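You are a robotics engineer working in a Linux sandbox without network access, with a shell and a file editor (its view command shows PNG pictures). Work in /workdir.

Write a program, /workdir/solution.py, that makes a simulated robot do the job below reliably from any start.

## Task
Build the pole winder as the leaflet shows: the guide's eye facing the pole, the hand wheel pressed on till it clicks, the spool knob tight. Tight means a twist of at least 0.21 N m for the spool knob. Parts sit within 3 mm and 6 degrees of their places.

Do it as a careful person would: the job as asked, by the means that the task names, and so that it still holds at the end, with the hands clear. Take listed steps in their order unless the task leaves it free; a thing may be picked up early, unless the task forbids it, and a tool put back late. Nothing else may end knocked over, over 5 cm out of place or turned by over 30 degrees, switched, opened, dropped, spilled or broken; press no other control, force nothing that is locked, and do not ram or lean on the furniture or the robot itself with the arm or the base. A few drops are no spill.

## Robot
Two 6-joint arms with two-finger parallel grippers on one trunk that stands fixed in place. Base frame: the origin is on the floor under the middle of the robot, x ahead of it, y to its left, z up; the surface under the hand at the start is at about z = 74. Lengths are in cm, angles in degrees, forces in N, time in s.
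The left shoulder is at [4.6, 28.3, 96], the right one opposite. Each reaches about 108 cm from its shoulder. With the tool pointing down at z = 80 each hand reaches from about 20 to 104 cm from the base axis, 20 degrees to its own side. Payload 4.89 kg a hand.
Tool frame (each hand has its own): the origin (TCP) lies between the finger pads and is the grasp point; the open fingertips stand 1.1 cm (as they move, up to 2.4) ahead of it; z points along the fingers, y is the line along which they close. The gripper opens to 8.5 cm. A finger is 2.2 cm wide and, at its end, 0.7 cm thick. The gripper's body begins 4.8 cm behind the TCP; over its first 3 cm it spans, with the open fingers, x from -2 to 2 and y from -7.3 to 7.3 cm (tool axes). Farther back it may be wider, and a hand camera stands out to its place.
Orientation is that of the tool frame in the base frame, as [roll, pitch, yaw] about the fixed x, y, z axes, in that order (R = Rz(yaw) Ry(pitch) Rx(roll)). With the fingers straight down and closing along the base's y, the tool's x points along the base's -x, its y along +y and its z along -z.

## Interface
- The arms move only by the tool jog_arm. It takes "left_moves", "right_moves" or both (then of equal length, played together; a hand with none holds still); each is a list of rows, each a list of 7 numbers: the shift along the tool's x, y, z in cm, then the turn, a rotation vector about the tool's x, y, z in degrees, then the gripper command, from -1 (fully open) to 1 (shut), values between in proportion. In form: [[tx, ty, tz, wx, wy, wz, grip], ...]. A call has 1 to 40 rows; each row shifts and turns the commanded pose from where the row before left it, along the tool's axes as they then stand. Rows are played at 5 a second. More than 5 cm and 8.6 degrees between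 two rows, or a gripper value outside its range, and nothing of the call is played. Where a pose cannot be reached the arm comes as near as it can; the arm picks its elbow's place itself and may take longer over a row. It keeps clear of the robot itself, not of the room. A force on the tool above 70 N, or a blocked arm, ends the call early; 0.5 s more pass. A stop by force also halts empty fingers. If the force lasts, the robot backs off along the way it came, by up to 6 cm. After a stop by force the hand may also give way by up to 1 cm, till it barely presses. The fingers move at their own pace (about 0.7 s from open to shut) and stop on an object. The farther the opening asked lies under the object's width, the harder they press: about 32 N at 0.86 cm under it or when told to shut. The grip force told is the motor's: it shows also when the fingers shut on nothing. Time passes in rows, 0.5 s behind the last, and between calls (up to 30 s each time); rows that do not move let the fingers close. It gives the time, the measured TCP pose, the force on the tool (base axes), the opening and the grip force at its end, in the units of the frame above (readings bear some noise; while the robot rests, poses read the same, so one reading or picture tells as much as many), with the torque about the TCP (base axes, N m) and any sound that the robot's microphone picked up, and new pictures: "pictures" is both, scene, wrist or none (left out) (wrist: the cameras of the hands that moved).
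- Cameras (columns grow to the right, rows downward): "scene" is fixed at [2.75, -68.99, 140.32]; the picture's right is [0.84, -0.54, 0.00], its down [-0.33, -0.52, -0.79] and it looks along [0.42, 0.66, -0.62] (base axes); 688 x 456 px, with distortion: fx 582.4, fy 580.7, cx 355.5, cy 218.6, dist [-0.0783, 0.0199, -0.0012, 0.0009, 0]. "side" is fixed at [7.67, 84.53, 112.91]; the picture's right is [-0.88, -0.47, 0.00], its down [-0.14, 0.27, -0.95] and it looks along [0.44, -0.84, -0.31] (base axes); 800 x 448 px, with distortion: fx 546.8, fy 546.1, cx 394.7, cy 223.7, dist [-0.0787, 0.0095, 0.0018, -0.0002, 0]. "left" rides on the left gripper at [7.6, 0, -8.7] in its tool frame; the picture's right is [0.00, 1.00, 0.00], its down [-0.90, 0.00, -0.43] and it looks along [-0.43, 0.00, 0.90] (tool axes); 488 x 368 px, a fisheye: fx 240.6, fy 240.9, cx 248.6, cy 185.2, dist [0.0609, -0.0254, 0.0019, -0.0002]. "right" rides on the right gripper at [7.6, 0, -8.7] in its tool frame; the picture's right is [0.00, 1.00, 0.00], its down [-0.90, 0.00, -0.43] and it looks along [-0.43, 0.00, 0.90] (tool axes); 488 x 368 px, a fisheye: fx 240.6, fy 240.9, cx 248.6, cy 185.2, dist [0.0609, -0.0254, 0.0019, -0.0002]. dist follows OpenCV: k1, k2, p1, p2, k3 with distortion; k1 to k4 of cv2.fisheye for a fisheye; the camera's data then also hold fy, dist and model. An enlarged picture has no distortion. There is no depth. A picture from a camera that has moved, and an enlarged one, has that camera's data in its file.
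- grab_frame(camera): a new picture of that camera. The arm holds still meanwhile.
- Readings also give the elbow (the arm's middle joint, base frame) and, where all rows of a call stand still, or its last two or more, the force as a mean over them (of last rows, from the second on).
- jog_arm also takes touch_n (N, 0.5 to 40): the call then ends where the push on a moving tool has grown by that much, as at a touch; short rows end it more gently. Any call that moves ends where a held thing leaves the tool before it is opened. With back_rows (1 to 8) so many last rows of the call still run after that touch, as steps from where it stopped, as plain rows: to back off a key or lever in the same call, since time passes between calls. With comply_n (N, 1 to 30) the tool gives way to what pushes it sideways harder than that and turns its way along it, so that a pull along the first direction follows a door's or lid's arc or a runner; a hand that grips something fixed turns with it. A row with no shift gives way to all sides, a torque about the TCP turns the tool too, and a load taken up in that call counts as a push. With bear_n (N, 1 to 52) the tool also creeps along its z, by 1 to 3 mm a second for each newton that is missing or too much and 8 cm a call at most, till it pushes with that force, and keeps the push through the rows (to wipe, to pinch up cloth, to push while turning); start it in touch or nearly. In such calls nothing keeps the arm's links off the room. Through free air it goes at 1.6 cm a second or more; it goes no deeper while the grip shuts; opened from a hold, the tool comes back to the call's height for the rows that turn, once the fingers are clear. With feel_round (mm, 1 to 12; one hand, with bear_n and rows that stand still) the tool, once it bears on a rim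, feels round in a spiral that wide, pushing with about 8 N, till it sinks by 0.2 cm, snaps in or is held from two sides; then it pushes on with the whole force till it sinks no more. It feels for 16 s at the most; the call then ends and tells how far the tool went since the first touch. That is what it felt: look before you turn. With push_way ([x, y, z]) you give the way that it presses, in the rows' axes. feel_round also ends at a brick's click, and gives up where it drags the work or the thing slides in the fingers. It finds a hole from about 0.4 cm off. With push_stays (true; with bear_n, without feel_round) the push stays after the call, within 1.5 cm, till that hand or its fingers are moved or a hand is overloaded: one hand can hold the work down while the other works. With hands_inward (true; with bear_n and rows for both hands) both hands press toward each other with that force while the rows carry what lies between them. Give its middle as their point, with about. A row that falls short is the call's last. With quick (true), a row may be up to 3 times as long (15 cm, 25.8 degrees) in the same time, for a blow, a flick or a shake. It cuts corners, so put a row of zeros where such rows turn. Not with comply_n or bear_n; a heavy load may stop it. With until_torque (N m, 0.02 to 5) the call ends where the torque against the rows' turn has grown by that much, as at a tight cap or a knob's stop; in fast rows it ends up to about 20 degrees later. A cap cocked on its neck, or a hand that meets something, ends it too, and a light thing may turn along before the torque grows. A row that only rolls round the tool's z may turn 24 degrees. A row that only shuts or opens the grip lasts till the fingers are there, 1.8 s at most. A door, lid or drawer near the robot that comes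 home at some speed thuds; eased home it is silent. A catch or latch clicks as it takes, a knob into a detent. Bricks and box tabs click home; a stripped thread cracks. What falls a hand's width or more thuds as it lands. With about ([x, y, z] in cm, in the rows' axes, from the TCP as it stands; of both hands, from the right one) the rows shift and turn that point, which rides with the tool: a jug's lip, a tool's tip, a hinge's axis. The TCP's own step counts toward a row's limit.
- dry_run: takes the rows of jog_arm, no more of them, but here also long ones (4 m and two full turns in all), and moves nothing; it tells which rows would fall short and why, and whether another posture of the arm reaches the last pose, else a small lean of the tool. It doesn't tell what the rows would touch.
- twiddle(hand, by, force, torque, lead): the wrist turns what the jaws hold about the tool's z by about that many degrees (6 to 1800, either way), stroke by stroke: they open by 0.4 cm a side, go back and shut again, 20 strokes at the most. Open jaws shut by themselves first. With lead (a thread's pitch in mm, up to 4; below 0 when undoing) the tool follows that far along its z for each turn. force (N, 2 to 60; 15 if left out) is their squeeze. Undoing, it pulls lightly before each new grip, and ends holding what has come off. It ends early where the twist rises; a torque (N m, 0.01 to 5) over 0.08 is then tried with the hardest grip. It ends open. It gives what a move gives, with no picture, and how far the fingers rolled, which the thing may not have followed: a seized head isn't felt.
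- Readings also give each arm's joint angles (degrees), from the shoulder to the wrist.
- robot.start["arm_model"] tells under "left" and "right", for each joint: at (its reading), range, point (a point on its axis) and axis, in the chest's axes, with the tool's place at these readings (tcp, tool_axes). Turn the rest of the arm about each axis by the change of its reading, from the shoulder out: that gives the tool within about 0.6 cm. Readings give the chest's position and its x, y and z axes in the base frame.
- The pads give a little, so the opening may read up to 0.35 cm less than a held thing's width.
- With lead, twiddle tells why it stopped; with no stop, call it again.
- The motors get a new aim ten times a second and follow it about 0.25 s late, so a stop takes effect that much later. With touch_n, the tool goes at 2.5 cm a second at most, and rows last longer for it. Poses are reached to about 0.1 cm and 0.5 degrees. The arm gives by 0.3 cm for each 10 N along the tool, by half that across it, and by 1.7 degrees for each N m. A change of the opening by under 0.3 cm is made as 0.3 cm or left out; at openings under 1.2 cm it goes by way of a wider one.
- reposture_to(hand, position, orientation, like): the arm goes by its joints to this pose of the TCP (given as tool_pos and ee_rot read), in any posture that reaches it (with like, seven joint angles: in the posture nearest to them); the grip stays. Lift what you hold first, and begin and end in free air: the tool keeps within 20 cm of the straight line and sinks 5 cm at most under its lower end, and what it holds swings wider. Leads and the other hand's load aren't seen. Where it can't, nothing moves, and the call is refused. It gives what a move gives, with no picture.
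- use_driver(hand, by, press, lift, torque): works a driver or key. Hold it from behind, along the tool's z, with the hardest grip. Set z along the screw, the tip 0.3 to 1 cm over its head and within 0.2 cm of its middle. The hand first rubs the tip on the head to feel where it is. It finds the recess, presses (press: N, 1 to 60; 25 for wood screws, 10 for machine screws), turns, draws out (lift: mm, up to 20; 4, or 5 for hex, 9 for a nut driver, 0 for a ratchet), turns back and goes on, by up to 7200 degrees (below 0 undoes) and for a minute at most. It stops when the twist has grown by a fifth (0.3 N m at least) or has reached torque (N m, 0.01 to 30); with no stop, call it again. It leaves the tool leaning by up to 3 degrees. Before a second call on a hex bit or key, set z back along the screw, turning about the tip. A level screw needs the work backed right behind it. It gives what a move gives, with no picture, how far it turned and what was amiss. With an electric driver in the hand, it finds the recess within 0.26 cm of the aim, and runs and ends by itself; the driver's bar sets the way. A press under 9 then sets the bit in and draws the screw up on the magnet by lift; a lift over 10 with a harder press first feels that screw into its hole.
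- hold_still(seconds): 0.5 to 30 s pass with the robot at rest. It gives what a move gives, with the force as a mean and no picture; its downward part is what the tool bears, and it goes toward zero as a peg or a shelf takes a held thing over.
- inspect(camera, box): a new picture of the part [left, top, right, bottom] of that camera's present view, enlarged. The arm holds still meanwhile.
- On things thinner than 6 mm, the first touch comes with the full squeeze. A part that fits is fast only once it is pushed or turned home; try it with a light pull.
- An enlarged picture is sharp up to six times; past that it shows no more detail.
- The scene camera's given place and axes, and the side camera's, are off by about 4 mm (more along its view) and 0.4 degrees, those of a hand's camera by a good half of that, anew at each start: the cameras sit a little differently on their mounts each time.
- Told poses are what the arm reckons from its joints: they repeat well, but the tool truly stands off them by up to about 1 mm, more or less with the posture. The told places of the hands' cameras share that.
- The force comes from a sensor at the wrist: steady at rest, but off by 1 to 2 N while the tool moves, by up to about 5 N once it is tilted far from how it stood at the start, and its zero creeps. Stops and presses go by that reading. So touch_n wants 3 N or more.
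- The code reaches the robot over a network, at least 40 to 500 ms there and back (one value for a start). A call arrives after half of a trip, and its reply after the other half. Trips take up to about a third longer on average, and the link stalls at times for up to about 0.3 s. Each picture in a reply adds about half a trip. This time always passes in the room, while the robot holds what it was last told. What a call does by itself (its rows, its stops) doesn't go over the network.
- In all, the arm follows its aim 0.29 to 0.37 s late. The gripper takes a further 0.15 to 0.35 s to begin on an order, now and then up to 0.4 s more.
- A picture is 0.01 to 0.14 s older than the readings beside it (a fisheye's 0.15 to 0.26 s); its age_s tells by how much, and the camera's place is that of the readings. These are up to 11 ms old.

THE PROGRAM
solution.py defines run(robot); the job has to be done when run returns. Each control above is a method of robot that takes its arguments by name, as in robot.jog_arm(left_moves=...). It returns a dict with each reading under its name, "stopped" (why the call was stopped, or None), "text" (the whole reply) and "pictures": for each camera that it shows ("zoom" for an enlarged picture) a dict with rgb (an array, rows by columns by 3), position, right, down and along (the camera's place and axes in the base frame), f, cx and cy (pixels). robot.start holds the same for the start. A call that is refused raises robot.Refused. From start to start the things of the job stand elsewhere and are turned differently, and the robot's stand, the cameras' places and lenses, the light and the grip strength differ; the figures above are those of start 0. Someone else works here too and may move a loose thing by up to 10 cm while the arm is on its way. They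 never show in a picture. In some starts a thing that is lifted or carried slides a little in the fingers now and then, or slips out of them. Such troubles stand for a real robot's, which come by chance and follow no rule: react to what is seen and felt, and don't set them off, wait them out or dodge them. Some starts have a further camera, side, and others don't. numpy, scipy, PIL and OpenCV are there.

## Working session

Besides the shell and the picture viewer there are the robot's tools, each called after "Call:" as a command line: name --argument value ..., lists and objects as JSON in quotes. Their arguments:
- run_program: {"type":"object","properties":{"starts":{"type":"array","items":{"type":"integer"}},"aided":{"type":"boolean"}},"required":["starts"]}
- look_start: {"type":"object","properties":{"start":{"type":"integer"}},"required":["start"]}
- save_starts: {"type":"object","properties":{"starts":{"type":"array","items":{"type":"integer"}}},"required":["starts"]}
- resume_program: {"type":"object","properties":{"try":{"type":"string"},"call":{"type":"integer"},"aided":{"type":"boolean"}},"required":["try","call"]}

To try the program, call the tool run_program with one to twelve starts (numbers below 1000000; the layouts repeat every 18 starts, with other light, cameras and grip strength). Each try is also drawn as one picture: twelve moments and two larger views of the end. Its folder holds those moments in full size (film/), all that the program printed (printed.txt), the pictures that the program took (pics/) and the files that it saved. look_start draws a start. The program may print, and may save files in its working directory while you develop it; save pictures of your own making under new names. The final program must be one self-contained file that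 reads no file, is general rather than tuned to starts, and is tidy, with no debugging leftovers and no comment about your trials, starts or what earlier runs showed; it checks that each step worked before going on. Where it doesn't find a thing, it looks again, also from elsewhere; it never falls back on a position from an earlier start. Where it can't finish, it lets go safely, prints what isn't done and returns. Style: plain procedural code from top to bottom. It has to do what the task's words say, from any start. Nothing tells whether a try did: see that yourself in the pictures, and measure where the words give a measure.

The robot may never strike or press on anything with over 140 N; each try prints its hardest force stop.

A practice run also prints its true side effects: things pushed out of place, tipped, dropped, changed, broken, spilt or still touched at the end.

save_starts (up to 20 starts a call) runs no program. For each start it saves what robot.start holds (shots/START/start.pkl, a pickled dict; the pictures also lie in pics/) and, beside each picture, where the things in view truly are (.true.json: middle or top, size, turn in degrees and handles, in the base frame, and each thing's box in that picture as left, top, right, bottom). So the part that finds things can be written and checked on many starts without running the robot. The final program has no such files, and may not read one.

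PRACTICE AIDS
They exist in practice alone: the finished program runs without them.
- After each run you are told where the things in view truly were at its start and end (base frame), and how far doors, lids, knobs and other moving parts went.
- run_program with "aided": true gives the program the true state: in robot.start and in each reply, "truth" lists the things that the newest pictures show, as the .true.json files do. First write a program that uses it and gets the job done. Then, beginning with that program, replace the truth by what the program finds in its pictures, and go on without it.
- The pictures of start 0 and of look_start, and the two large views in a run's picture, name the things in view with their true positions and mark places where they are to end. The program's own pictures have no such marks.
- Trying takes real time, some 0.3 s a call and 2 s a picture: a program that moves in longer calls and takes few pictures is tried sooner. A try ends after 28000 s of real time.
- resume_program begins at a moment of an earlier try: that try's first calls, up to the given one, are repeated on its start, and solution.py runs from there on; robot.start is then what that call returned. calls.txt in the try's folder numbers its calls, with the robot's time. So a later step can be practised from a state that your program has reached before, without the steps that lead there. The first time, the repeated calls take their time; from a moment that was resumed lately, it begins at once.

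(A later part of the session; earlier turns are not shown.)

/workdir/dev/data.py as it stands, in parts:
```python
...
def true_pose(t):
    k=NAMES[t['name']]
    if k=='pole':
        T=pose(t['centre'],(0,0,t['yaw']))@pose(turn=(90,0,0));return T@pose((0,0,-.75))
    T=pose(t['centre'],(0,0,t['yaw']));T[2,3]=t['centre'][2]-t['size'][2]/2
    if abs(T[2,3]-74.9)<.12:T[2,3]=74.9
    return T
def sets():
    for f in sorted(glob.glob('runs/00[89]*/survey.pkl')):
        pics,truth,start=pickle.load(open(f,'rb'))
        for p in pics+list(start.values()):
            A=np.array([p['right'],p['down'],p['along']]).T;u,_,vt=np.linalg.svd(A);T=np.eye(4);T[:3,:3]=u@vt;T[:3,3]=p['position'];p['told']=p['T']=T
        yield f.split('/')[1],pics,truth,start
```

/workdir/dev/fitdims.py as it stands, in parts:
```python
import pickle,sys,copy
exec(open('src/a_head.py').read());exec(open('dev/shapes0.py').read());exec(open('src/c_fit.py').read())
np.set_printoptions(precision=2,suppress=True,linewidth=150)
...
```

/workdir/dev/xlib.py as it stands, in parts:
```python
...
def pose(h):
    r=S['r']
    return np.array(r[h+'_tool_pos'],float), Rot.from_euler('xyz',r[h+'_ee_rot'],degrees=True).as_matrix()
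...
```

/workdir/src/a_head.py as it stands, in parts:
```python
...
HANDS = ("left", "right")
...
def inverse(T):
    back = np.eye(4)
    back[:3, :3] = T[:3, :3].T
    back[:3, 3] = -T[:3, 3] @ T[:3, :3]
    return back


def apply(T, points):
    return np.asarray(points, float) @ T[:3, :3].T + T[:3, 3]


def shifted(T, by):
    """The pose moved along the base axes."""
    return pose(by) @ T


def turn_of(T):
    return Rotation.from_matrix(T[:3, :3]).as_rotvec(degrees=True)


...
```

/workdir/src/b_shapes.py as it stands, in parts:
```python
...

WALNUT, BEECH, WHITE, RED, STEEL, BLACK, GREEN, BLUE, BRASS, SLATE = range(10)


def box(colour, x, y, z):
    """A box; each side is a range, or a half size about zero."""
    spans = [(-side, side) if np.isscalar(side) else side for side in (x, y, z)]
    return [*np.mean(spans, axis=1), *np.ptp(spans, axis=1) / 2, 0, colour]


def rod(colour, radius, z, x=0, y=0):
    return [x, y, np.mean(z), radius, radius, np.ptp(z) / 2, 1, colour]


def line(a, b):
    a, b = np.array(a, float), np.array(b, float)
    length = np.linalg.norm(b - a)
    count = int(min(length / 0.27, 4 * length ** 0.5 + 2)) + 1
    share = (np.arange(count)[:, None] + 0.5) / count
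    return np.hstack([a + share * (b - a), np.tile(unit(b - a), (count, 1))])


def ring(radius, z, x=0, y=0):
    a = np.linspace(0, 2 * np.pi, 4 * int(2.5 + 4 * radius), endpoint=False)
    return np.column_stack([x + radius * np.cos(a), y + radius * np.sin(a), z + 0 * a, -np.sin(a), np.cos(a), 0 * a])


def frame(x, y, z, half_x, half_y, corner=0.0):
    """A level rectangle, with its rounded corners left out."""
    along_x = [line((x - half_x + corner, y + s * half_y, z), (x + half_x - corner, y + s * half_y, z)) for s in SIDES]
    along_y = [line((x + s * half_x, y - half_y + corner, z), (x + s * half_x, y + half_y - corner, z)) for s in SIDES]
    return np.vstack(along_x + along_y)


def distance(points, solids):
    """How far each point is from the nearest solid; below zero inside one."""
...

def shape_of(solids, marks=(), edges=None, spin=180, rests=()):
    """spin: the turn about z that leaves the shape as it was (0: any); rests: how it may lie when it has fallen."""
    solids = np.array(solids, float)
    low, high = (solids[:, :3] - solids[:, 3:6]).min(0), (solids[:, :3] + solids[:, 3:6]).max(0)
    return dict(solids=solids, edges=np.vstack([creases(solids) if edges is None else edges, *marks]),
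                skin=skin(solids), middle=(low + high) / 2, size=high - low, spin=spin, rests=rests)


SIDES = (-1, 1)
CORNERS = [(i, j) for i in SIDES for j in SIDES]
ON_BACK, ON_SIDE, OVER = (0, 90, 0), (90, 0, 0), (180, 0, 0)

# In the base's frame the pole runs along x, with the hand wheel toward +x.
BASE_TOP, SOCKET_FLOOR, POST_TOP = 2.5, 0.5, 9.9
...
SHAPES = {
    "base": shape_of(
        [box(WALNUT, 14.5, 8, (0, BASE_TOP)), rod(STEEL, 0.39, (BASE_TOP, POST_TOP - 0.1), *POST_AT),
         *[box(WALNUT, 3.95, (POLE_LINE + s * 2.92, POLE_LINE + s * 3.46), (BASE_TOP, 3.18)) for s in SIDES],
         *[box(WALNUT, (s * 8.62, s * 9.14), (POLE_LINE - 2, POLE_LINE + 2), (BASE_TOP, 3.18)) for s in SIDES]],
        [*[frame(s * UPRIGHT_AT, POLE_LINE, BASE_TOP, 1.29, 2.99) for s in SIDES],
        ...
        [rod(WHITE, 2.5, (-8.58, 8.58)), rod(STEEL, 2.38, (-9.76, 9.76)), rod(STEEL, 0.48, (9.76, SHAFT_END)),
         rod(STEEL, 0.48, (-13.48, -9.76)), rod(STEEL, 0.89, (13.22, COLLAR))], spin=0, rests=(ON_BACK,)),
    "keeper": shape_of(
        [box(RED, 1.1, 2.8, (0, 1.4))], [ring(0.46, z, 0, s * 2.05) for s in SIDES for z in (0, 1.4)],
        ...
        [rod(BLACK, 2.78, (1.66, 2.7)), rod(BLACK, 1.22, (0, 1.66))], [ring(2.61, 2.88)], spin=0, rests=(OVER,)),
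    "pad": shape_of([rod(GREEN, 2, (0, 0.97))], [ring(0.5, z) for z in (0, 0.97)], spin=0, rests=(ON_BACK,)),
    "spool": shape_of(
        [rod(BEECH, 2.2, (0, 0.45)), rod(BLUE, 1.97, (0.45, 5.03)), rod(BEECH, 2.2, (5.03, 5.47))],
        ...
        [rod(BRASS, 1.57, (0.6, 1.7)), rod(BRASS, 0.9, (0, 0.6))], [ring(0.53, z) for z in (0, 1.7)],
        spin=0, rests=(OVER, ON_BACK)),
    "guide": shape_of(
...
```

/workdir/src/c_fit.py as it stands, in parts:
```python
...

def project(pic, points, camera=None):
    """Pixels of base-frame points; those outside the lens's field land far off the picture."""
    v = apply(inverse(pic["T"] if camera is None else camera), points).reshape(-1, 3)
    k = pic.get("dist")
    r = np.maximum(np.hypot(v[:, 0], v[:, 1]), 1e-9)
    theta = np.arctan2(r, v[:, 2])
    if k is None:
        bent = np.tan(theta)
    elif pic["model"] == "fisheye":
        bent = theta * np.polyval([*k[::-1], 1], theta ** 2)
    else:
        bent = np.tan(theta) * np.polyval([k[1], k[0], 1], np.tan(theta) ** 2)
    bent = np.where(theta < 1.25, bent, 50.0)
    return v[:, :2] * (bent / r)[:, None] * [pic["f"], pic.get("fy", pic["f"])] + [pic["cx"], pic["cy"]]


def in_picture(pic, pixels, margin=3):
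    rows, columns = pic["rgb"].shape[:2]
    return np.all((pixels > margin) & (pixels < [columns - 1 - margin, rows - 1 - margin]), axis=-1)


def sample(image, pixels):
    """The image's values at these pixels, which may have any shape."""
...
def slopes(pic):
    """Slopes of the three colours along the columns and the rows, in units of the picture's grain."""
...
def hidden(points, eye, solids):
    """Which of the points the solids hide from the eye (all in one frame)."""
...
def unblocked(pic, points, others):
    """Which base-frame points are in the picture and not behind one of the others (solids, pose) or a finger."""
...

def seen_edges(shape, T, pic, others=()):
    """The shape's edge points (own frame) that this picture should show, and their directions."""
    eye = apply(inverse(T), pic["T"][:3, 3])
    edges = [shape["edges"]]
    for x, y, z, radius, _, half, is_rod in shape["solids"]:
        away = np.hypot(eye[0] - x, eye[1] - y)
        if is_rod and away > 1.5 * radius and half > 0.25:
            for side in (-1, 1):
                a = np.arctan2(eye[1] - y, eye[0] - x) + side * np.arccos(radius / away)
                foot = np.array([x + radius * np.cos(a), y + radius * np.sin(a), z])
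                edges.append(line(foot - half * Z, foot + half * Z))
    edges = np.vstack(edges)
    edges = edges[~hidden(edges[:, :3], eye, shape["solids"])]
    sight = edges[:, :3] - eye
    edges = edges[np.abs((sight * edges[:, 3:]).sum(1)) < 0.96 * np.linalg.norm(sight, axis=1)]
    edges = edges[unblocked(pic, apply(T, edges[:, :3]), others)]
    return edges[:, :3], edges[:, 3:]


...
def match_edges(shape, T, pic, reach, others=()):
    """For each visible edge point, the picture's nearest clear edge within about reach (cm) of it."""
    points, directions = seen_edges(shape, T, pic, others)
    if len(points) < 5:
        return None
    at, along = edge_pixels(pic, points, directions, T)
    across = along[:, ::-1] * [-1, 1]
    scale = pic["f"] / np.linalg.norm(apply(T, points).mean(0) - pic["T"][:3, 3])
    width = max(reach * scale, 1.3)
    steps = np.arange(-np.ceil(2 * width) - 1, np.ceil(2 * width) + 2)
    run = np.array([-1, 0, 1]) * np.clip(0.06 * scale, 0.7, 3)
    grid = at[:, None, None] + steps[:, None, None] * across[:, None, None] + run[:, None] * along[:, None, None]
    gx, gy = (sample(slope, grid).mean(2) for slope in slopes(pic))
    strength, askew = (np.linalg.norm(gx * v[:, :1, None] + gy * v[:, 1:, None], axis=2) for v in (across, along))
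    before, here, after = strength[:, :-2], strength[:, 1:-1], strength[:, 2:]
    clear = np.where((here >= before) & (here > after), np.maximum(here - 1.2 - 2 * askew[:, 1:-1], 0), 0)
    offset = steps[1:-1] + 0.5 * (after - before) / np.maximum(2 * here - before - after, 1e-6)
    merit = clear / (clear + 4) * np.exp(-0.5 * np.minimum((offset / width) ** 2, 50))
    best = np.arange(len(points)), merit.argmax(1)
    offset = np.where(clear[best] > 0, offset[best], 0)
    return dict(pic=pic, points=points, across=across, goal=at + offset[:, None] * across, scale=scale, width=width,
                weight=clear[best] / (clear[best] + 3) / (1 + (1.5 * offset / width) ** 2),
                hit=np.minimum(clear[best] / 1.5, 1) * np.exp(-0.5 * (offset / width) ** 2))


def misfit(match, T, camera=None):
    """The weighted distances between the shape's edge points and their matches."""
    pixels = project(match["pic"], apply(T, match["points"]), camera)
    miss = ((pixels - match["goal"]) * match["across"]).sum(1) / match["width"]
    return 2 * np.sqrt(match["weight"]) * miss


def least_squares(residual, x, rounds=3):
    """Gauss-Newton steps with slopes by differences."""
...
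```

View /tmp/m.png

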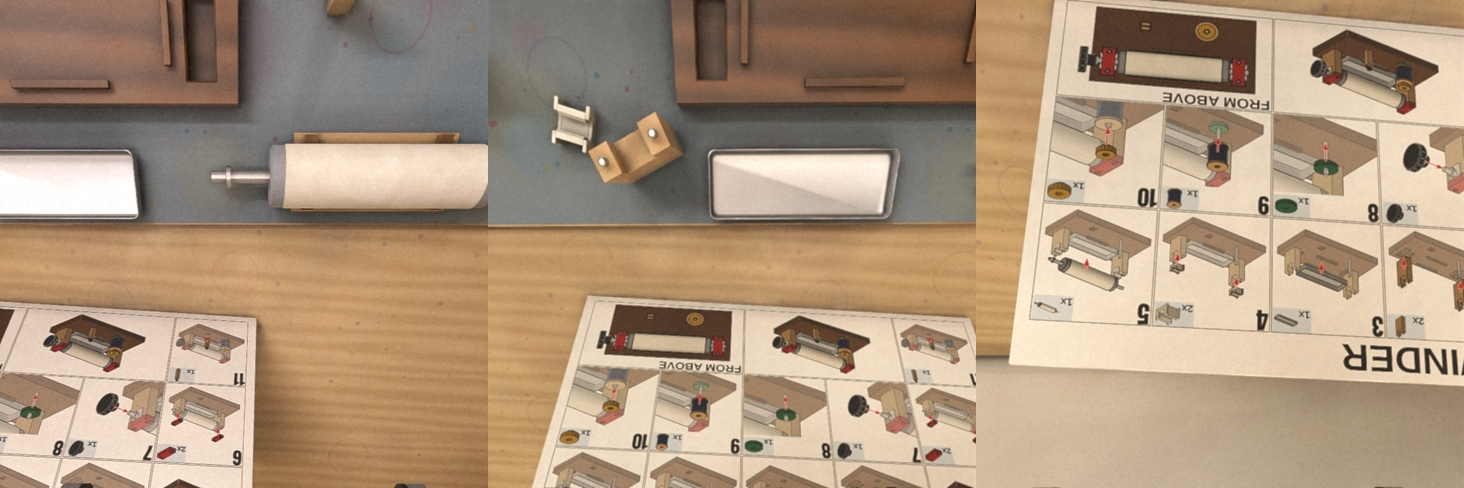

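```bash
cd /workdir; python3 - <<'EOF'
s=open('src/b_shapes.py').read()
s=s.replace('''def shape_of(solids, marks=(), edges=None, spin=180, rests=()):
    """spin: the turn about z that leaves the shape as it was (0: any); rests: how it may lie when it has fallen."""''','''def shape_of(solids, marks=(), edges=None, spin=180, usual=((0, 0, 0),), fallen=()):
    """spin: the turn about z that leaves the shape as it was (0: any); usual, fallen: turns in which it may rest."""''')
s=s.replace("size=high - low, spin=spin, rests=rests)","size=high - low, spin=spin, usual=usual, fallen=fallen)")
s=s.replace("spin=0, rests=(ON_BACK,)),\n    \"keeper\"","spin=0, usual=(ON_BACK,)),\n    \"keeper\"")
s=s.replace('''    "pad": shape_of([rod(GREEN, 2, (0, 0.97))], [ring(0.5, z) for z in (0, 0.97)], spin=0, rests=(ON_BACK,)),''','''    "pad": shape_of(
        [rod(GREEN, 2, (0, 0.97))], [ring(0.5, z) for z in (0, 0.97)], spin=0, usual=(FLAT, LEANING), fallen=(ON_BACK,)),''')
s=s.replace("spin=0, rests=(OVER, ON_BACK)),","spin=0, usual=(FLAT, LEANING), fallen=(OVER, ON_BACK)),")
s=s.replace("rests=","fallen=")
s=s.replace("ON_BACK, ON_SIDE, OVER = (0, 90, 0), (90, 0, 0), (180, 0, 0)","FLAT, LEANING, ON_BACK, ON_SIDE, OVER = (0, 0, 0), (30, 0, 0), (0, 90, 0), (90, 0, 0), (180, 0, 0)")
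s=s.replace('''        fallen=(ON_BACK, ON_SIDE)),
}''','''        fallen=(ON_BACK, ON_SIDE)),
    "board": shape_of([box(SLATE, 43, 15, (-BOARD_THICK, 0))], edges=frame(0, 0, 0, 42.95, 14.95)),
    "leaflet": shape_of(
        [box(WHITE, 21, (0, 29.7), (-0.2, 0))], edges=frame(0, 14.85, 0, 21, 14.85), spin=360, usual=((62, 0, 0),)),
    "rest": shape_of(
        [box(BEECH, 7.5, 3.2, (0, 0.4)),
         *[box(BEECH, (i * 5.7, i * 6.8), (j * 1.5, j * 2.8), (0.4, 1.7)) for i, j in CORNERS]]),
}''')
s=s.replace("# In the base's frame","BOARD_THICK = 0.9\n\n# In the base's frame")
s=s.replace("""WALNUT, BEECH, WHITE, RED, STEEL, BLACK, GREEN, BLUE, BRASS, SLATE = range(10)
""","""WALNUT, BEECH, WHITE, RED, STEEL, BLACK, GREEN, BLUE, BRASS, SLATE = range(10)

# For each colour, the ranges of log(red / green), log(blue / green) and log(brightness).
COLOURS = np.array([
    [(0.15, 0.45), (-0.38, -0.08), (3.4, 5.05)], [(0.12, 0.42), (-0.60, -0.18), (3.8, 5.6)],
    [(-0.03, 0.16), (-0.22, 0.02), (4.50, 5.7)], [(0.50, 1.50), (-0.30, 0.15), (3.0, 5.6)],
    [(-0.07, 0.17), (-0.20, 0.07), (3.50, 5.7)], [(-0.07, 0.15), (-0.14, 0.10), (2.3, 4.7)],
    [(-0.90, -0.3), (-0.70, -0.20), (3.0, 5.4)], [(-0.70, -0.05), (0.22, 1.00), (3.0, 5.4)],
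    [(0.10, 0.60), (-1.80, -0.52), (3.00, 5.6)], [(-0.10, 0.10), (-0.12, 0.10), (4.1, 5.3)]])
""")
open('src/b_shapes.py','w').write(s)
s=open('src/c_fit.py').read()
old=s[s.index('def seen_edges'):s.index('    sight = edges[:, :3] - eye')]
new='''def outline(shape, eye):
    """The shape's edge points, and the flanks of its rods, that an eye at this place (own frame) sees."""
    edges = [shape["edges"]]
    for x, y, z, radius, _, half, is_rod, _ in shape["solids"]:
        away = np.hypot(eye[0] - x, eye[1] - y)
        if is_rod and away > 1.5 * radius and half > 0.25:
            for side in SIDES:
                a = np.arctan2(eye[1] - y, eye[0] - x) + side * np.arccos(radius / away)
                foot = np.array([x + radius * np.cos(a), y + radius * np.sin(a), z])
                edges.append(line(foot - half * Z, foot + half * Z))
    edges = np.vstack(edges)
    edges = edges[~hidden(edges[:, :3], eye, shape["solids"])]
'''
s=s.replace(old,new)
s=s.replace('''    edges = edges[np.abs((sight * edges[:, 3:]).sum(1)) < 0.96 * np.linalg.norm(sight, axis=1)]
    edges = edges[unblocked(pic, apply(T, edges[:, :3]), others)]
    return edges[:, :3], edges[:, 3:]
''','''    return edges[np.abs((sight * edges[:, 3:]).sum(1)) < 0.96 * np.linalg.norm(sight, axis=1)]


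def seen_edges(shape, T, pic, others=()):
    """The shape's edge points (own frame) that this picture should show, and their directions."""
    edges = outline(shape, apply(inverse(T), pic["T"][:3, 3]))
    edges = edges[unblocked(pic, apply(T, edges[:, :3]), others)]
    return edges[:, :3], edges[:, 3:]
''')
old=s[s.index('def project'):s.index('def in_picture')]
s=s.replace(old,'''def project(pic, points, camera=None):
    """Pixels of base-frame points in an enlarged picture; points behind the camera land far off it."""
    v = apply(inverse(pic["T"] if camera is None else camera), points).reshape(-1, 3)
    return v[:, :2] / np.maximum(v[:, 2:], 1e-3) * pic["f"] + [pic["cx"], pic["cy"]]


def rays(pic, pixels):
    return np.column_stack([(pixels - [pic["cx"], pic["cy"]]) / pic["f"], np.ones(len(pixels))]) @ pic["T"][:3, :3].T


''')
s=s.replace('''    points, directions = seen_edges(shape, T, pic, others)
    if len(points) < 5:''','''    if not in_picture(pic, project(pic, apply(T, shape["edges"][:, :3]))).any():
        return None
    points, directions = seen_edges(shape, T, pic, others)
    if len(points) < 5:''')
s+='''def matches_in(pics, shape, T, reach, others=()):
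    return [match for match in (match_edges(shape, T, pic, reach, others) for pic in pics) if match]


def fit(shape, T, pics, spread, reaches, others=(), pivot=None):
    """The pose near T that fits the pictures best.

    spread: how far it may well be off along (cm) and about (degrees) the axes of pivot, which by default are the
    base axes at the shape's middle. reaches: how far each round looks for edges.
    """
    pivot = pose(apply(T, shape["middle"])) if pivot is None else pivot
    local = inverse(pivot) @ T
    spread = np.asarray(spread, float)
    change = np.zeros(6)

    def moved(x):
        return pivot @ pose(x[:3] * spread[:3], x[3:] * spread[3:]) @ local

    for reach in reaches:
        matches = matches_in(pics, shape, moved(change), reach, others)
        change = least_squares(lambda x: np.concatenate([x] + [misfit(m, moved(x)) for m in matches]), change, 1)
    return moved(change)


def colour_share(shape, T, pics, others=()):
    """How well the pictures show the shape's colours where its faces should be (0 to 1)."""
    shares = [[]]
    for pic in pics:
        spots = shape["skin"][in_picture(pic, project(pic, apply(T, shape["skin"][:, :3])))]
        spots = spots[~hidden(spots[:, :3], apply(inverse(T), pic["T"][:3, 3]), shape["solids"])]
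        spots = spots[unblocked(pic, apply(T, spots[:, :3]), others)]
        if len(spots):
            if "soft" not in pic:
                pic["soft"] = np.log(cv2.GaussianBlur(pic["rgb"].astype(np.float32), (0, 0), 1.0) + 10)
            red, green, blue = sample(pic["soft"], project(pic, apply(T, spots[:, :3]))).T
            seen = np.column_stack([red - green, blue - green, (red + green + blue) / 3])
            low, high = COLOURS[spots[:, 3].astype(int)].transpose(2, 0, 1)
            shares.append(np.exp(-(((seen - np.clip(seen, low, high)) / [0.06, 0.06, 0.2]) ** 2).sum(1)))
    shares = np.concatenate(shares)
    return shares.mean() if len(shares) else 0.0


def quality(shape, T, pics, others=()):
    """How well the pictures bear out this pose, by edges and colours (0 to 1)."""
    hits = np.concatenate([[]] + [m["hit"] for m in matches_in(pics, shape, T, 0.08, others)])
    return hits.sum() / (len(hits) + 6) * min(1.0, 0.15 + 1.1 * colour_share(shape, T, pics, others))


# ---------------------------------------------------------------- searching pictures for a shape

BINS = 12


def edge_rays(pic):
    """Rays through the picture's edge pixels, rays a little way along each edge, and the edges' strengths."""
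    if "edges" not in pic:
        gx, gy = slopes(pic)
        strongest = (gx ** 2 + gy ** 2).argmax(2)[..., None]
        gx, gy = (np.take_along_axis(g, strongest, 2)[..., 0] for g in (gx, gy))
        thin = cv2.Canny(*((50 * g).clip(-3e4, 3e4).astype(np.int16) for g in (gx, gy)), 80, 160, L2gradient=True)
        rows, columns = np.nonzero(thin)
        along = np.column_stack([-gy[rows, columns], gx[rows, columns]])
        strength = np.linalg.norm(along, axis=1)
        pic["edges"] = np.column_stack([columns, rows]), along / strength[:, None], strength / (strength + 2)
    pixels, along, strength = pic["edges"]
    return rays(pic, pixels), rays(pic, pixels + along), strength


def edge_map(pics, height, corner, cells, cell):
    """The pictures' edges as they would lie on a level plane: a grid for each direction of edge."""
    grids = np.zeros((BINS, *cells), np.uint8)
    for pic in pics:
        first, second, strength = edge_rays(pic)
        eye = pic["T"][:3, 3]
        a, b = (eye[:2] + ray[:, :2] * (height - eye[2]) / np.minimum(ray[:, 2:], -1e-3) for ray in (first, second))
        at = np.round((a - corner) / cell).astype(int)
        way = np.round(np.arctan2(*(b - a).T[::-1]) * BINS / np.pi).astype(int) % BINS
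        inside = np.all((at >= 0) & (at < cells), axis=1)
        np.maximum.at(grids, (way[inside], *at[inside].T), (200 * strength[inside]).astype(np.uint8))
    grids = np.maximum(grids, np.maximum(np.roll(grids, 1, 0), np.roll(grids, -1, 0)) // 4 * 3)
    return np.array([np.maximum(grid, cv2.dilate(grid, np.ones((3, 3), np.uint8)) // 4 * 3) for grid in grids])


def resting(shape, turn, floor):
    """The shape turned so, with its middle over the origin and its lowest point on the floor."""
    T = pose(turn=turn)
    middle = apply(T, shape["middle"])
    return shifted(T, (-middle[0], -middle[1], floor - apply(T, shape["edges"][:, :3])[:, 2].min()))


def scan(shape, lying, pics, middle, radius, count):
    """The likeliest poses, within radius of middle, among all turns and shifts of lying on its level."""
    edges = outline(shape, apply(inverse(lying), (0, 0, 1e3)))
    edges = edges[::1 + len(edges) // 130]
    points, ways = apply(lying, edges[:, :3]), edges[:, 3:] @ lying[:3, :3].T
    extent = np.linalg.norm(points[:, :2], axis=1).max()
    cell = max(extent / 45, 0.12, np.max(radius) / 250)
    margin = int(extent / cell) + 2
    size = (2 * np.ones(2) * radius / cell).astype(int) + 1
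    corner = np.asarray(middle[:2]) - radius
    levels = np.round(points[:, 2] / (3 * cell)) * 3 * cell
    maps = {z: edge_map(pics, z, corner - margin * cell, size + 2 * margin, cell) for z in set(levels)}
    span = shape["spin"] if abs(lying[2, 2]) > 0.99 else 360
    best, best_yaw = np.zeros(size, np.uint16), np.zeros(size)
    for yaw in np.linspace(0, span, int(span / min(12, 110 * cell / extent)) + 1, endpoint=False):
        turn = pose(turn=yaw * Z)
        at = np.round(apply(turn, points)[:, :2] / cell).astype(int) + margin
        bins = np.round(np.arctan2(*apply(turn, ways).T[1::-1]) * BINS / np.pi).astype(int) % BINS
        total = np.zeros(size, np.uint16)
        for z, way, (i, j) in zip(levels, bins, at):
            total += maps[z][way, i:i + size[0], j:j + size[1]]
        best_yaw[total > best] = yaw
        best = np.maximum(best, total)
    apart = 2 * int(max(0.5, extent / 8) / cell) + 1
    peaks = np.argwhere((best == cv2.dilate(best, np.ones((apart, apart), np.uint8))) & (best > 40 * len(points)))
    peaks = peaks[np.argsort(-best[tuple(peaks.T)].astype(int))[:count]]
    return [pose((*(corner + peak * cell), 0), best_yaw[tuple(peak)] * Z) @ lying for peak in peaks]


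'''
open('src/c_fit.py','w').write(s)
EOF
cat > src/f_world.py <<'EOF'
# ---------------------------------------------------------------- what is known of the table

things = {}     # name -> pose, of everything that has been found and is not in a hand
held = {}       # hand -> (name, the thing's pose in the tool frame)
mount = {}      # hand -> how its camera truly stands off the told place
level = {"board": 74 + BOARD_THICK}

STANDING = (1, 1, 0.01, 0.05, 0.05, 10)
ANY_WAY = (1, 1, 0.5, 10, 10, 10)
COARSE = (0.4, 0.3, 0.25, 0.2, 0.15, 0.1)
FINE = (0.15, 0.1, 0.08, 0.06, 0.05, 0.05)


def kind_of(name):
    return name.split()[0]


def shape_named(name):
    return SHAPES[kind_of(name)]


def middle_of(name):
    return apply(things[name], shape_named(name)["middle"])


def others_than(*names):
    return [(shape_named(name)["solids"], T) for name, T in things.items() if name not in (*names, "board")]


def overlaps(shape, T, others):
    """Whether the shape at this pose would be inside one of the others."""
    inner = apply(T, 0.8 * shape["skin"][:, :3] + 0.2 * shape["middle"])
    return any((distance(apply(inverse(P), inner), solids) < 0.05).mean() > 0.15 for solids, P in others)


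def candidates(kind, pics, middle, radius, others, fallen=False, floors=None):
    """(quality, pose) of the places within radius of middle where the pictures may show this kind of thing."""
    shape = SHAPES[kind]
    found = []
    for turn in shape["usual"] + (shape["fallen"] if fallen else ()):
        askew = turn == LEANING
        for floor in floors or [level["board"] - (BOARD_THICK if askew or kind == "leaflet" else 0)]:
            rough = scan(shape, resting(shape, turn, floor), pics, middle, radius, 40)
            rough = [T for T in rough if not overlaps(shape, T, others) and colour_share(shape, T, pics) > 0.3]
            for T in rough[:6]:
                for start in (T, pose(apply(T, shape["middle"]), 180 * Z) @ pose(-apply(T, shape["middle"])) @ T):
                    spread = ANY_WAY if askew or kind in ("pole", "leaflet") else STANDING
                    fitted = fit(shape, start, pics, spread, COARSE, others)
                    found.append((quality(shape, fitted, pics, others), fitted))
                    if kind not in ("base", "pole"):
                        break
    return sorted(found, key=lambda candidate: -candidate[0])


def calibrate(pics):
    """Fits the cameras' mounts and the base's pose to pictures of the base from several sides."""
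    shape, first = SHAPES["base"], things["base"]
    spread = np.array([0.3, 0.3, 0.4, 0.3, 0.3, 0.3] * 2 + [1, 1, 0.15, 3])
    change = np.zeros(16)

    def unpack(x):
        x = x * spread
        return {hand: pose(*x[6 * k:6 * k + 6].reshape(2, 3)) for k, hand in enumerate(HANDS)}, \
            first @ pose(x[12:15], x[15] * Z)

    def residual(x):
        mounts, T = unpack(x)
        return np.concatenate([x] + [0.2 * misfit(m, T, m["pic"]["told"] @ mounts[m["pic"]["hand"]]) for m in matches])

    for reach in (0.6, 0.5, 0.4, 0.3, 0.3, 0.2, 0.2, 0.15, 0.1, 0.1, 0.1, 0.08, 0.08):
        matches = matches_in(pics, shape, things["base"], reach)
        change = least_squares(residual, change, 1)
        mounts, things["base"] = unpack(change)
        mount.update(mounts)
        for pic in pics:
            pic["T"] = pic["told"] @ mount[pic["hand"]]
    level["board"] = things["base"][2, 3]
    return quality(shape, things["base"], pics)


EOF
cat > dev/t_survey.py <<'EOF'
import time,sys
for f in 'src/a_head src/b_shapes src/c_fit src/f_world dev/data'.split(): exec(open(f'{f}.py').read())
np.set_printoptions(precision=2,suppress=True,linewidth=200)
for n,(name,pics,truth,start) in enumerate(sets()):
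    if n%2!=int(sys.argv[1]):continue
    things.clear();level['board']=74.9;t0=time.time()
    sv=[p for p in pics if p['name']=='survey'];cal=[p for p in pics if p['name']=='calib']
    c=candidates('base',sv,(65,5),np.array([50,65]),[])
    things['base']=c[0][1];q=calibrate(cal)
    tb=[true_pose(t) for t in truth if t['name']=='winder base'][0]
    print(name,'base',np.array([a for a,_ in c[:3]]),'cal %.2f'%q,things['base'][:3,3]-tb[:3,3],*[np.r_[mount[h][:3,3],turn_of(mount[h])] for h in HANDS])
    for p in sv:p['T']=p['told']@mount[p['hand']]
    out=''
    for k in 'board leaflet pole pan upright spool wheel keeper bearing guide pad knob'.split():
        if k in('board','leaflet'):c=candidates(k,sv,(70,5),np.array([55,65]),others_than())
        else:c=candidates(k,sv,things['board'][:3,3],50,others_than())
        tt=[t for t in truth if NAMES[t['name']]==k];out+=f' |{k}'
        for i in range(2 if k in('upright','keeper','bearing') else 1):
            if not c:out+=' NONE';continue
            q,T=c[0];things[f'{k} {i}' if i else k]=T;m=apply(T,SHAPES[k]['middle'])
            e=min([np.linalg.norm((m-t['centre'])[:2]) for t in tt] or [-1])
            out+=' %.2f'%q+('(%.1f)'%e if e>.25 else '')
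            c=[x for x in c if np.linalg.norm(apply(x[1],SHAPES[k]['middle'])-m)>2.2]
        out+=' /%.2f'%(c[0][0] if c else 0)
    print('   ',out,'%.0fs'%(time.time()-t0),flush=True)
EOF
export OMP_NUM_THREADS=1 OPENBLAS_NUM_THREADS=1; python3 dev/t_survey.py 0 > /tmp/o0 2>&1 & python3 dev/t_survey.py 1 >/tmp/o1 2>&1; wait; cat /tmp/o0 /tmp/o1
```

```text
008_start16 base [0.67 0.5  0.37] cal 0.67 [-0.09  0.02  0.06] [-0.01  0.23  0.11 -0.03  0.13 -0.05] [ 0.06  0.12 -0.25 -0.17 -0.07 -0.  ]
     |board 0.51 /0.41 |leaflet 0.49(36.2) /0.34 |pole 0.61(1.5) /0.20 |pan 0.73 /0.33 |upright 0.76 0.61 /0.15 |spool 0.83 /0.11 |wheel 0.76 /0.20 |keeper 0.73 0.64 /0.00 |bearing 0.50 0.47 /0.24 |guide 0.52 /0.26 |pad 0.81 /0.00 |knob 0.76 /0.00 17s
008_start9 base [0.72 0.47 0.36] cal 0.70 [ 0.02 -0.04 -0.02] [ 0.08  0.07 -0.2   0.07 -0.03 -0.14] [ 0.15 -0.19  0.25 -0.03 -0.07 -0.03]
     |board 0.61(0.3) /0.41 |leaflet 0.43(0.8) /0.41 |pole 0.59 /0.18 |pan 0.66 /0.46 |upright 0.72 0.65 /0.21 |spool 0.65 /0.10 |wheel 0.76 /0.26 |keeper 0.77 0.71 /0.00 |bearing 0.52 0.41(0.5) /0.25 |guide 0.21(43.6) /0.21 |pad 0.72 /0.00 |knob 0.74 /0.00 16s
009_start10 base [0.57 0.5  0.26] cal 0.74 [-0.04 -0.16  0.01] [-0.26  0.09  0.34 -0.15  0.06  0.27] [-0.17  0.09 -0.19  0.21  0.08  0.12]
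     |board 0.60 /0.36 |leaflet 0.69(2.0) /0.30 |pole 0.57 /0.37 |pan 0.72(13.8) /0.71 |upright 0.70 0.69 /0.27 |spool 0.79 /0.00 |wheel 0.77 /0.19 |keeper 0.70 0.69 /0.00 |bearing 0.50 0.48 /0.00 |guide 0.60 /0.23 |pad 0.84 /0.00 |knob 0.80 /0.00 16s
009_start15 base [0.68 0.3  0.17] cal 0.73 [ 0.02 -0.05  0.03] [-0.02  0.11 -0.41 -0.06 -0.17  0.18] [-0.19 -0.18  0.03 -0.18 -0.02 -0.15]
     |board 0.70 /0.28 |leaflet 0.68(1.5) /0.36 |pole 0.58 /0.28 |pan 0.72(0.3) /0.69 |upright 0.78 0.77 /0.18 |spool 0.70 /0.28 |wheel 0.81 /0.20 |keeper 0.83 0.81 /0.00 |bearing 0.60 0.55 /0.00 |guide 0.55 /0.19 |pad 0.86 /0.00 |knob 0.55 /0.00 15s
009_start2 base [0.46 0.21 0.16] cal 0.71 [-0.06  0.06  0.06] [ 0.12  0.3   0.03 -0.13  0.04  0.04] [-0.26  0.05 -0.68 -0.08 -0.17 -0.18]
     |board 0.75 /0.50 |leaflet 0.92(56.4) /0.33 |pole 0.43(0.3) /0.26 |pan 0.69 /0.59 |upright 0.74 0.74 /0.20 |spool 0.80 /0.12 |wheel 0.73 /0.20 |keeper 0.78 0.75 /0.00 |bearing 0.56 0.44 /0.28 |guide 0.53 /0.24 |pad 0.79 /0.00 |knob 0.78 /0.00 17s
009_start32 base [0.63 0.45 0.31] cal 0.75 [-0.04  0.   -0.01] [-0.09  0.05 -0.63  0.02  0.08 -0.01] [-0.17 -0.08 -0.32  0.2   0.05  0.14]
     |board 0.51(0.5) /0.48 |leaflet 0.72(1.7) /0.34 |pole 0.30(21.9) /0.24 |pan 0.69(11.8) /0.68 |upright 0.72 0.70 /0.18 |spool 0.77 /0.12 |wheel 0.77 /0.10 |keeper 0.70 0.69 /0.00 |bearing 0.54 0.36(0.4) /0.00 |guide 0.57 /0.15 |pad 0.79 /0.00 |knob 0.77 /0.00 14s
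008_start3 base [0.5  0.36 0.2 ] cal 0.67 [ 0.02 -0.    0.  ] [-0.05 -0.07  0.01  0.04 -0.07  0.02] [ 0.26 -0.04 -0.01 -0.07  0.17 -0.06]
     |board 0.60 /0.38 |leaflet 0.58(38.5) /0.35 |pole 0.20(53.3) /0.19 |pan 0.77(0.3) /0.24 |upright 0.69 0.64 /0.20 |spool 0.57 /0.11 |wheel 0.79 /0.14 |keeper 0.74 0.70 /0.00 |bearing 0.62 0.46 /0.21 |guide 0.23(24.6) /0.13 |pad 0.76 /0.00 |knob 0.67(0.7) /0.00 15s
009_start1 base [0.64 0.44 0.34] cal 0.69 [0.02 0.04 0.09] [ 0.03  0.08  0.53  0.1   0.1  -0.14] [ 0.36  0.27 -0.18 -0.14 -0.01  0.06]
     |board 0.47(0.4) /0.30 |leaflet 0.31(69.5) /0.30 |pole 0.25(54.8) /0.19 |pan 0.67 /0.47 |upright 0.73 0.70 /0.25 |spool 0.75 /0.11 |wheel 0.81 /0.12 |keeper 0.72 0.70 /0.00 |bearing 0.55 0.53 /0.16 |guide 0.56 /0.21 |pad 0.66 /0.00 |knob 0.82 /0.00 17s
009_start13 base [0.65 0.51 0.29] cal 0.72 [ 0.03 -0.06  0.05] [ 0.1   0.18 -0.17  0.05 -0.17 -0.1 ] [ 0.   -0.07  0.36 -0.06 -0.   -0.01]
     |board 0.55 /0.44 |leaflet 0.76(1.2) /0.33 |pole 0.61 /0.26 |pan 0.71(19.4) /0.70 |upright 0.77 0.72 /0.28 |spool 0.68 /0.17 |wheel 0.78 /0.15 |keeper 0.74 0.73 /0.00 |bearing 0.50 0.47(0.5) /0.20 |guide 0.55 /0.23 |pad 0.65 /0.00 |knob 0.67 /0.00 15s
009_start17 base [0.52 0.43 0.24] cal 0.73 [ 0.14 -0.01  0.08] [-0.13  0.07 -0.   -0.15 -0.22 -0.01] [ 0.08  0.12  0.58 -0.04  0.15 -0.13]
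     |board 0.65(0.4) /0.41 |leaflet 0.42(1.2) /0.40 |pole 0.59 /0.27 |pan 0.71 /0.66 |upright 0.71 0.70 /0.19 |spool 0.72 /0.14 |wheel 0.77 /0.24 |keeper 0.76 0.74 /0.00 |bearing 0.62 0.58 /0.28 |guide 0.57 /0.28 |pad 0.87 /0.00 |knob 0.50 /0.00 14s
009_start25 base [0.69 0.37 0.33] cal 0.76 [-0.04 -0.05  0.03] [ 0.17 -0.06  0.21  0.03  0.04  0.02] [-0.14  0.18 -0.06 -0.01  0.1   0.28]
     |board 0.63 /0.51 |leaflet 0.44(26.3) /0.38 |pole 0.63 /0.19 |pan 0.68 /0.47 |upright 0.73 0.72 /0.20 |spool 0.78 /0.12 |wheel 0.81 /0.26 |keeper 0.77 0.76 /0.00 |bearing 0.58 0.57 /0.25 |guide 0.26(50.5) /0.23 |pad 0.80 /0.00 |knob 0.86(0.3) /0.00 14s
009_start5 base [0.52 0.26 0.21] cal 0.76 [-0.05 -0.01  0.03] [ 0.18  0.26 -0.3  -0.08 -0.1  -0.06] [ 0.14 -0.17  0.    0.2   0.27  0.04]
     |board 0.70 /0.45 |leaflet 0.27(3.0) /0.26 |pole 0.63 /0.20 |pan 0.70 /0.47 |upright 0.78 0.74 /0.12 |spool 0.68 /0.00 |wheel 0.83 /0.22 |keeper 0.80 0.76 /0.00 |bearing 0.60 0.40(0.5) /0.25 |guide 0.17(38.8) /0.13 |pad 0.60 /0.00 |knob 0.74 /0.00 13s
```

```bash
cd /workdir && ls && ls src dev && wc -l src/*.py dev/*.py
```

```text
dev
pics
runs
shots
solution.py
src
start0
dev:
data.py
e1.py
e2.py
e3.py
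e4.py
fitdims.py
geo.py
mont.py
shapes0.py
t_survey.py
xlib.py

src:
a_head.py
b_shapes.py
c_fit.py
d_arm.py
e_move.py
f_world.py
   56 src/a_head.py
  161 src/b_shapes.py
  255 src/c_fit.py
   85 src/d_arm.py
   65 src/e_move.py
   80 src/f_world.py
   15 dev/data.py
   12 dev/e1.py
   32 dev/e2.py
   23 dev/e3.py
   38 dev/e4.py
   73 dev/fitdims.py
   22 dev/geo.py
   13 dev/mont.py
   83 dev/shapes0.py
   25 dev/t_survey.py
   49 dev/xlib.py
 1087 total
```

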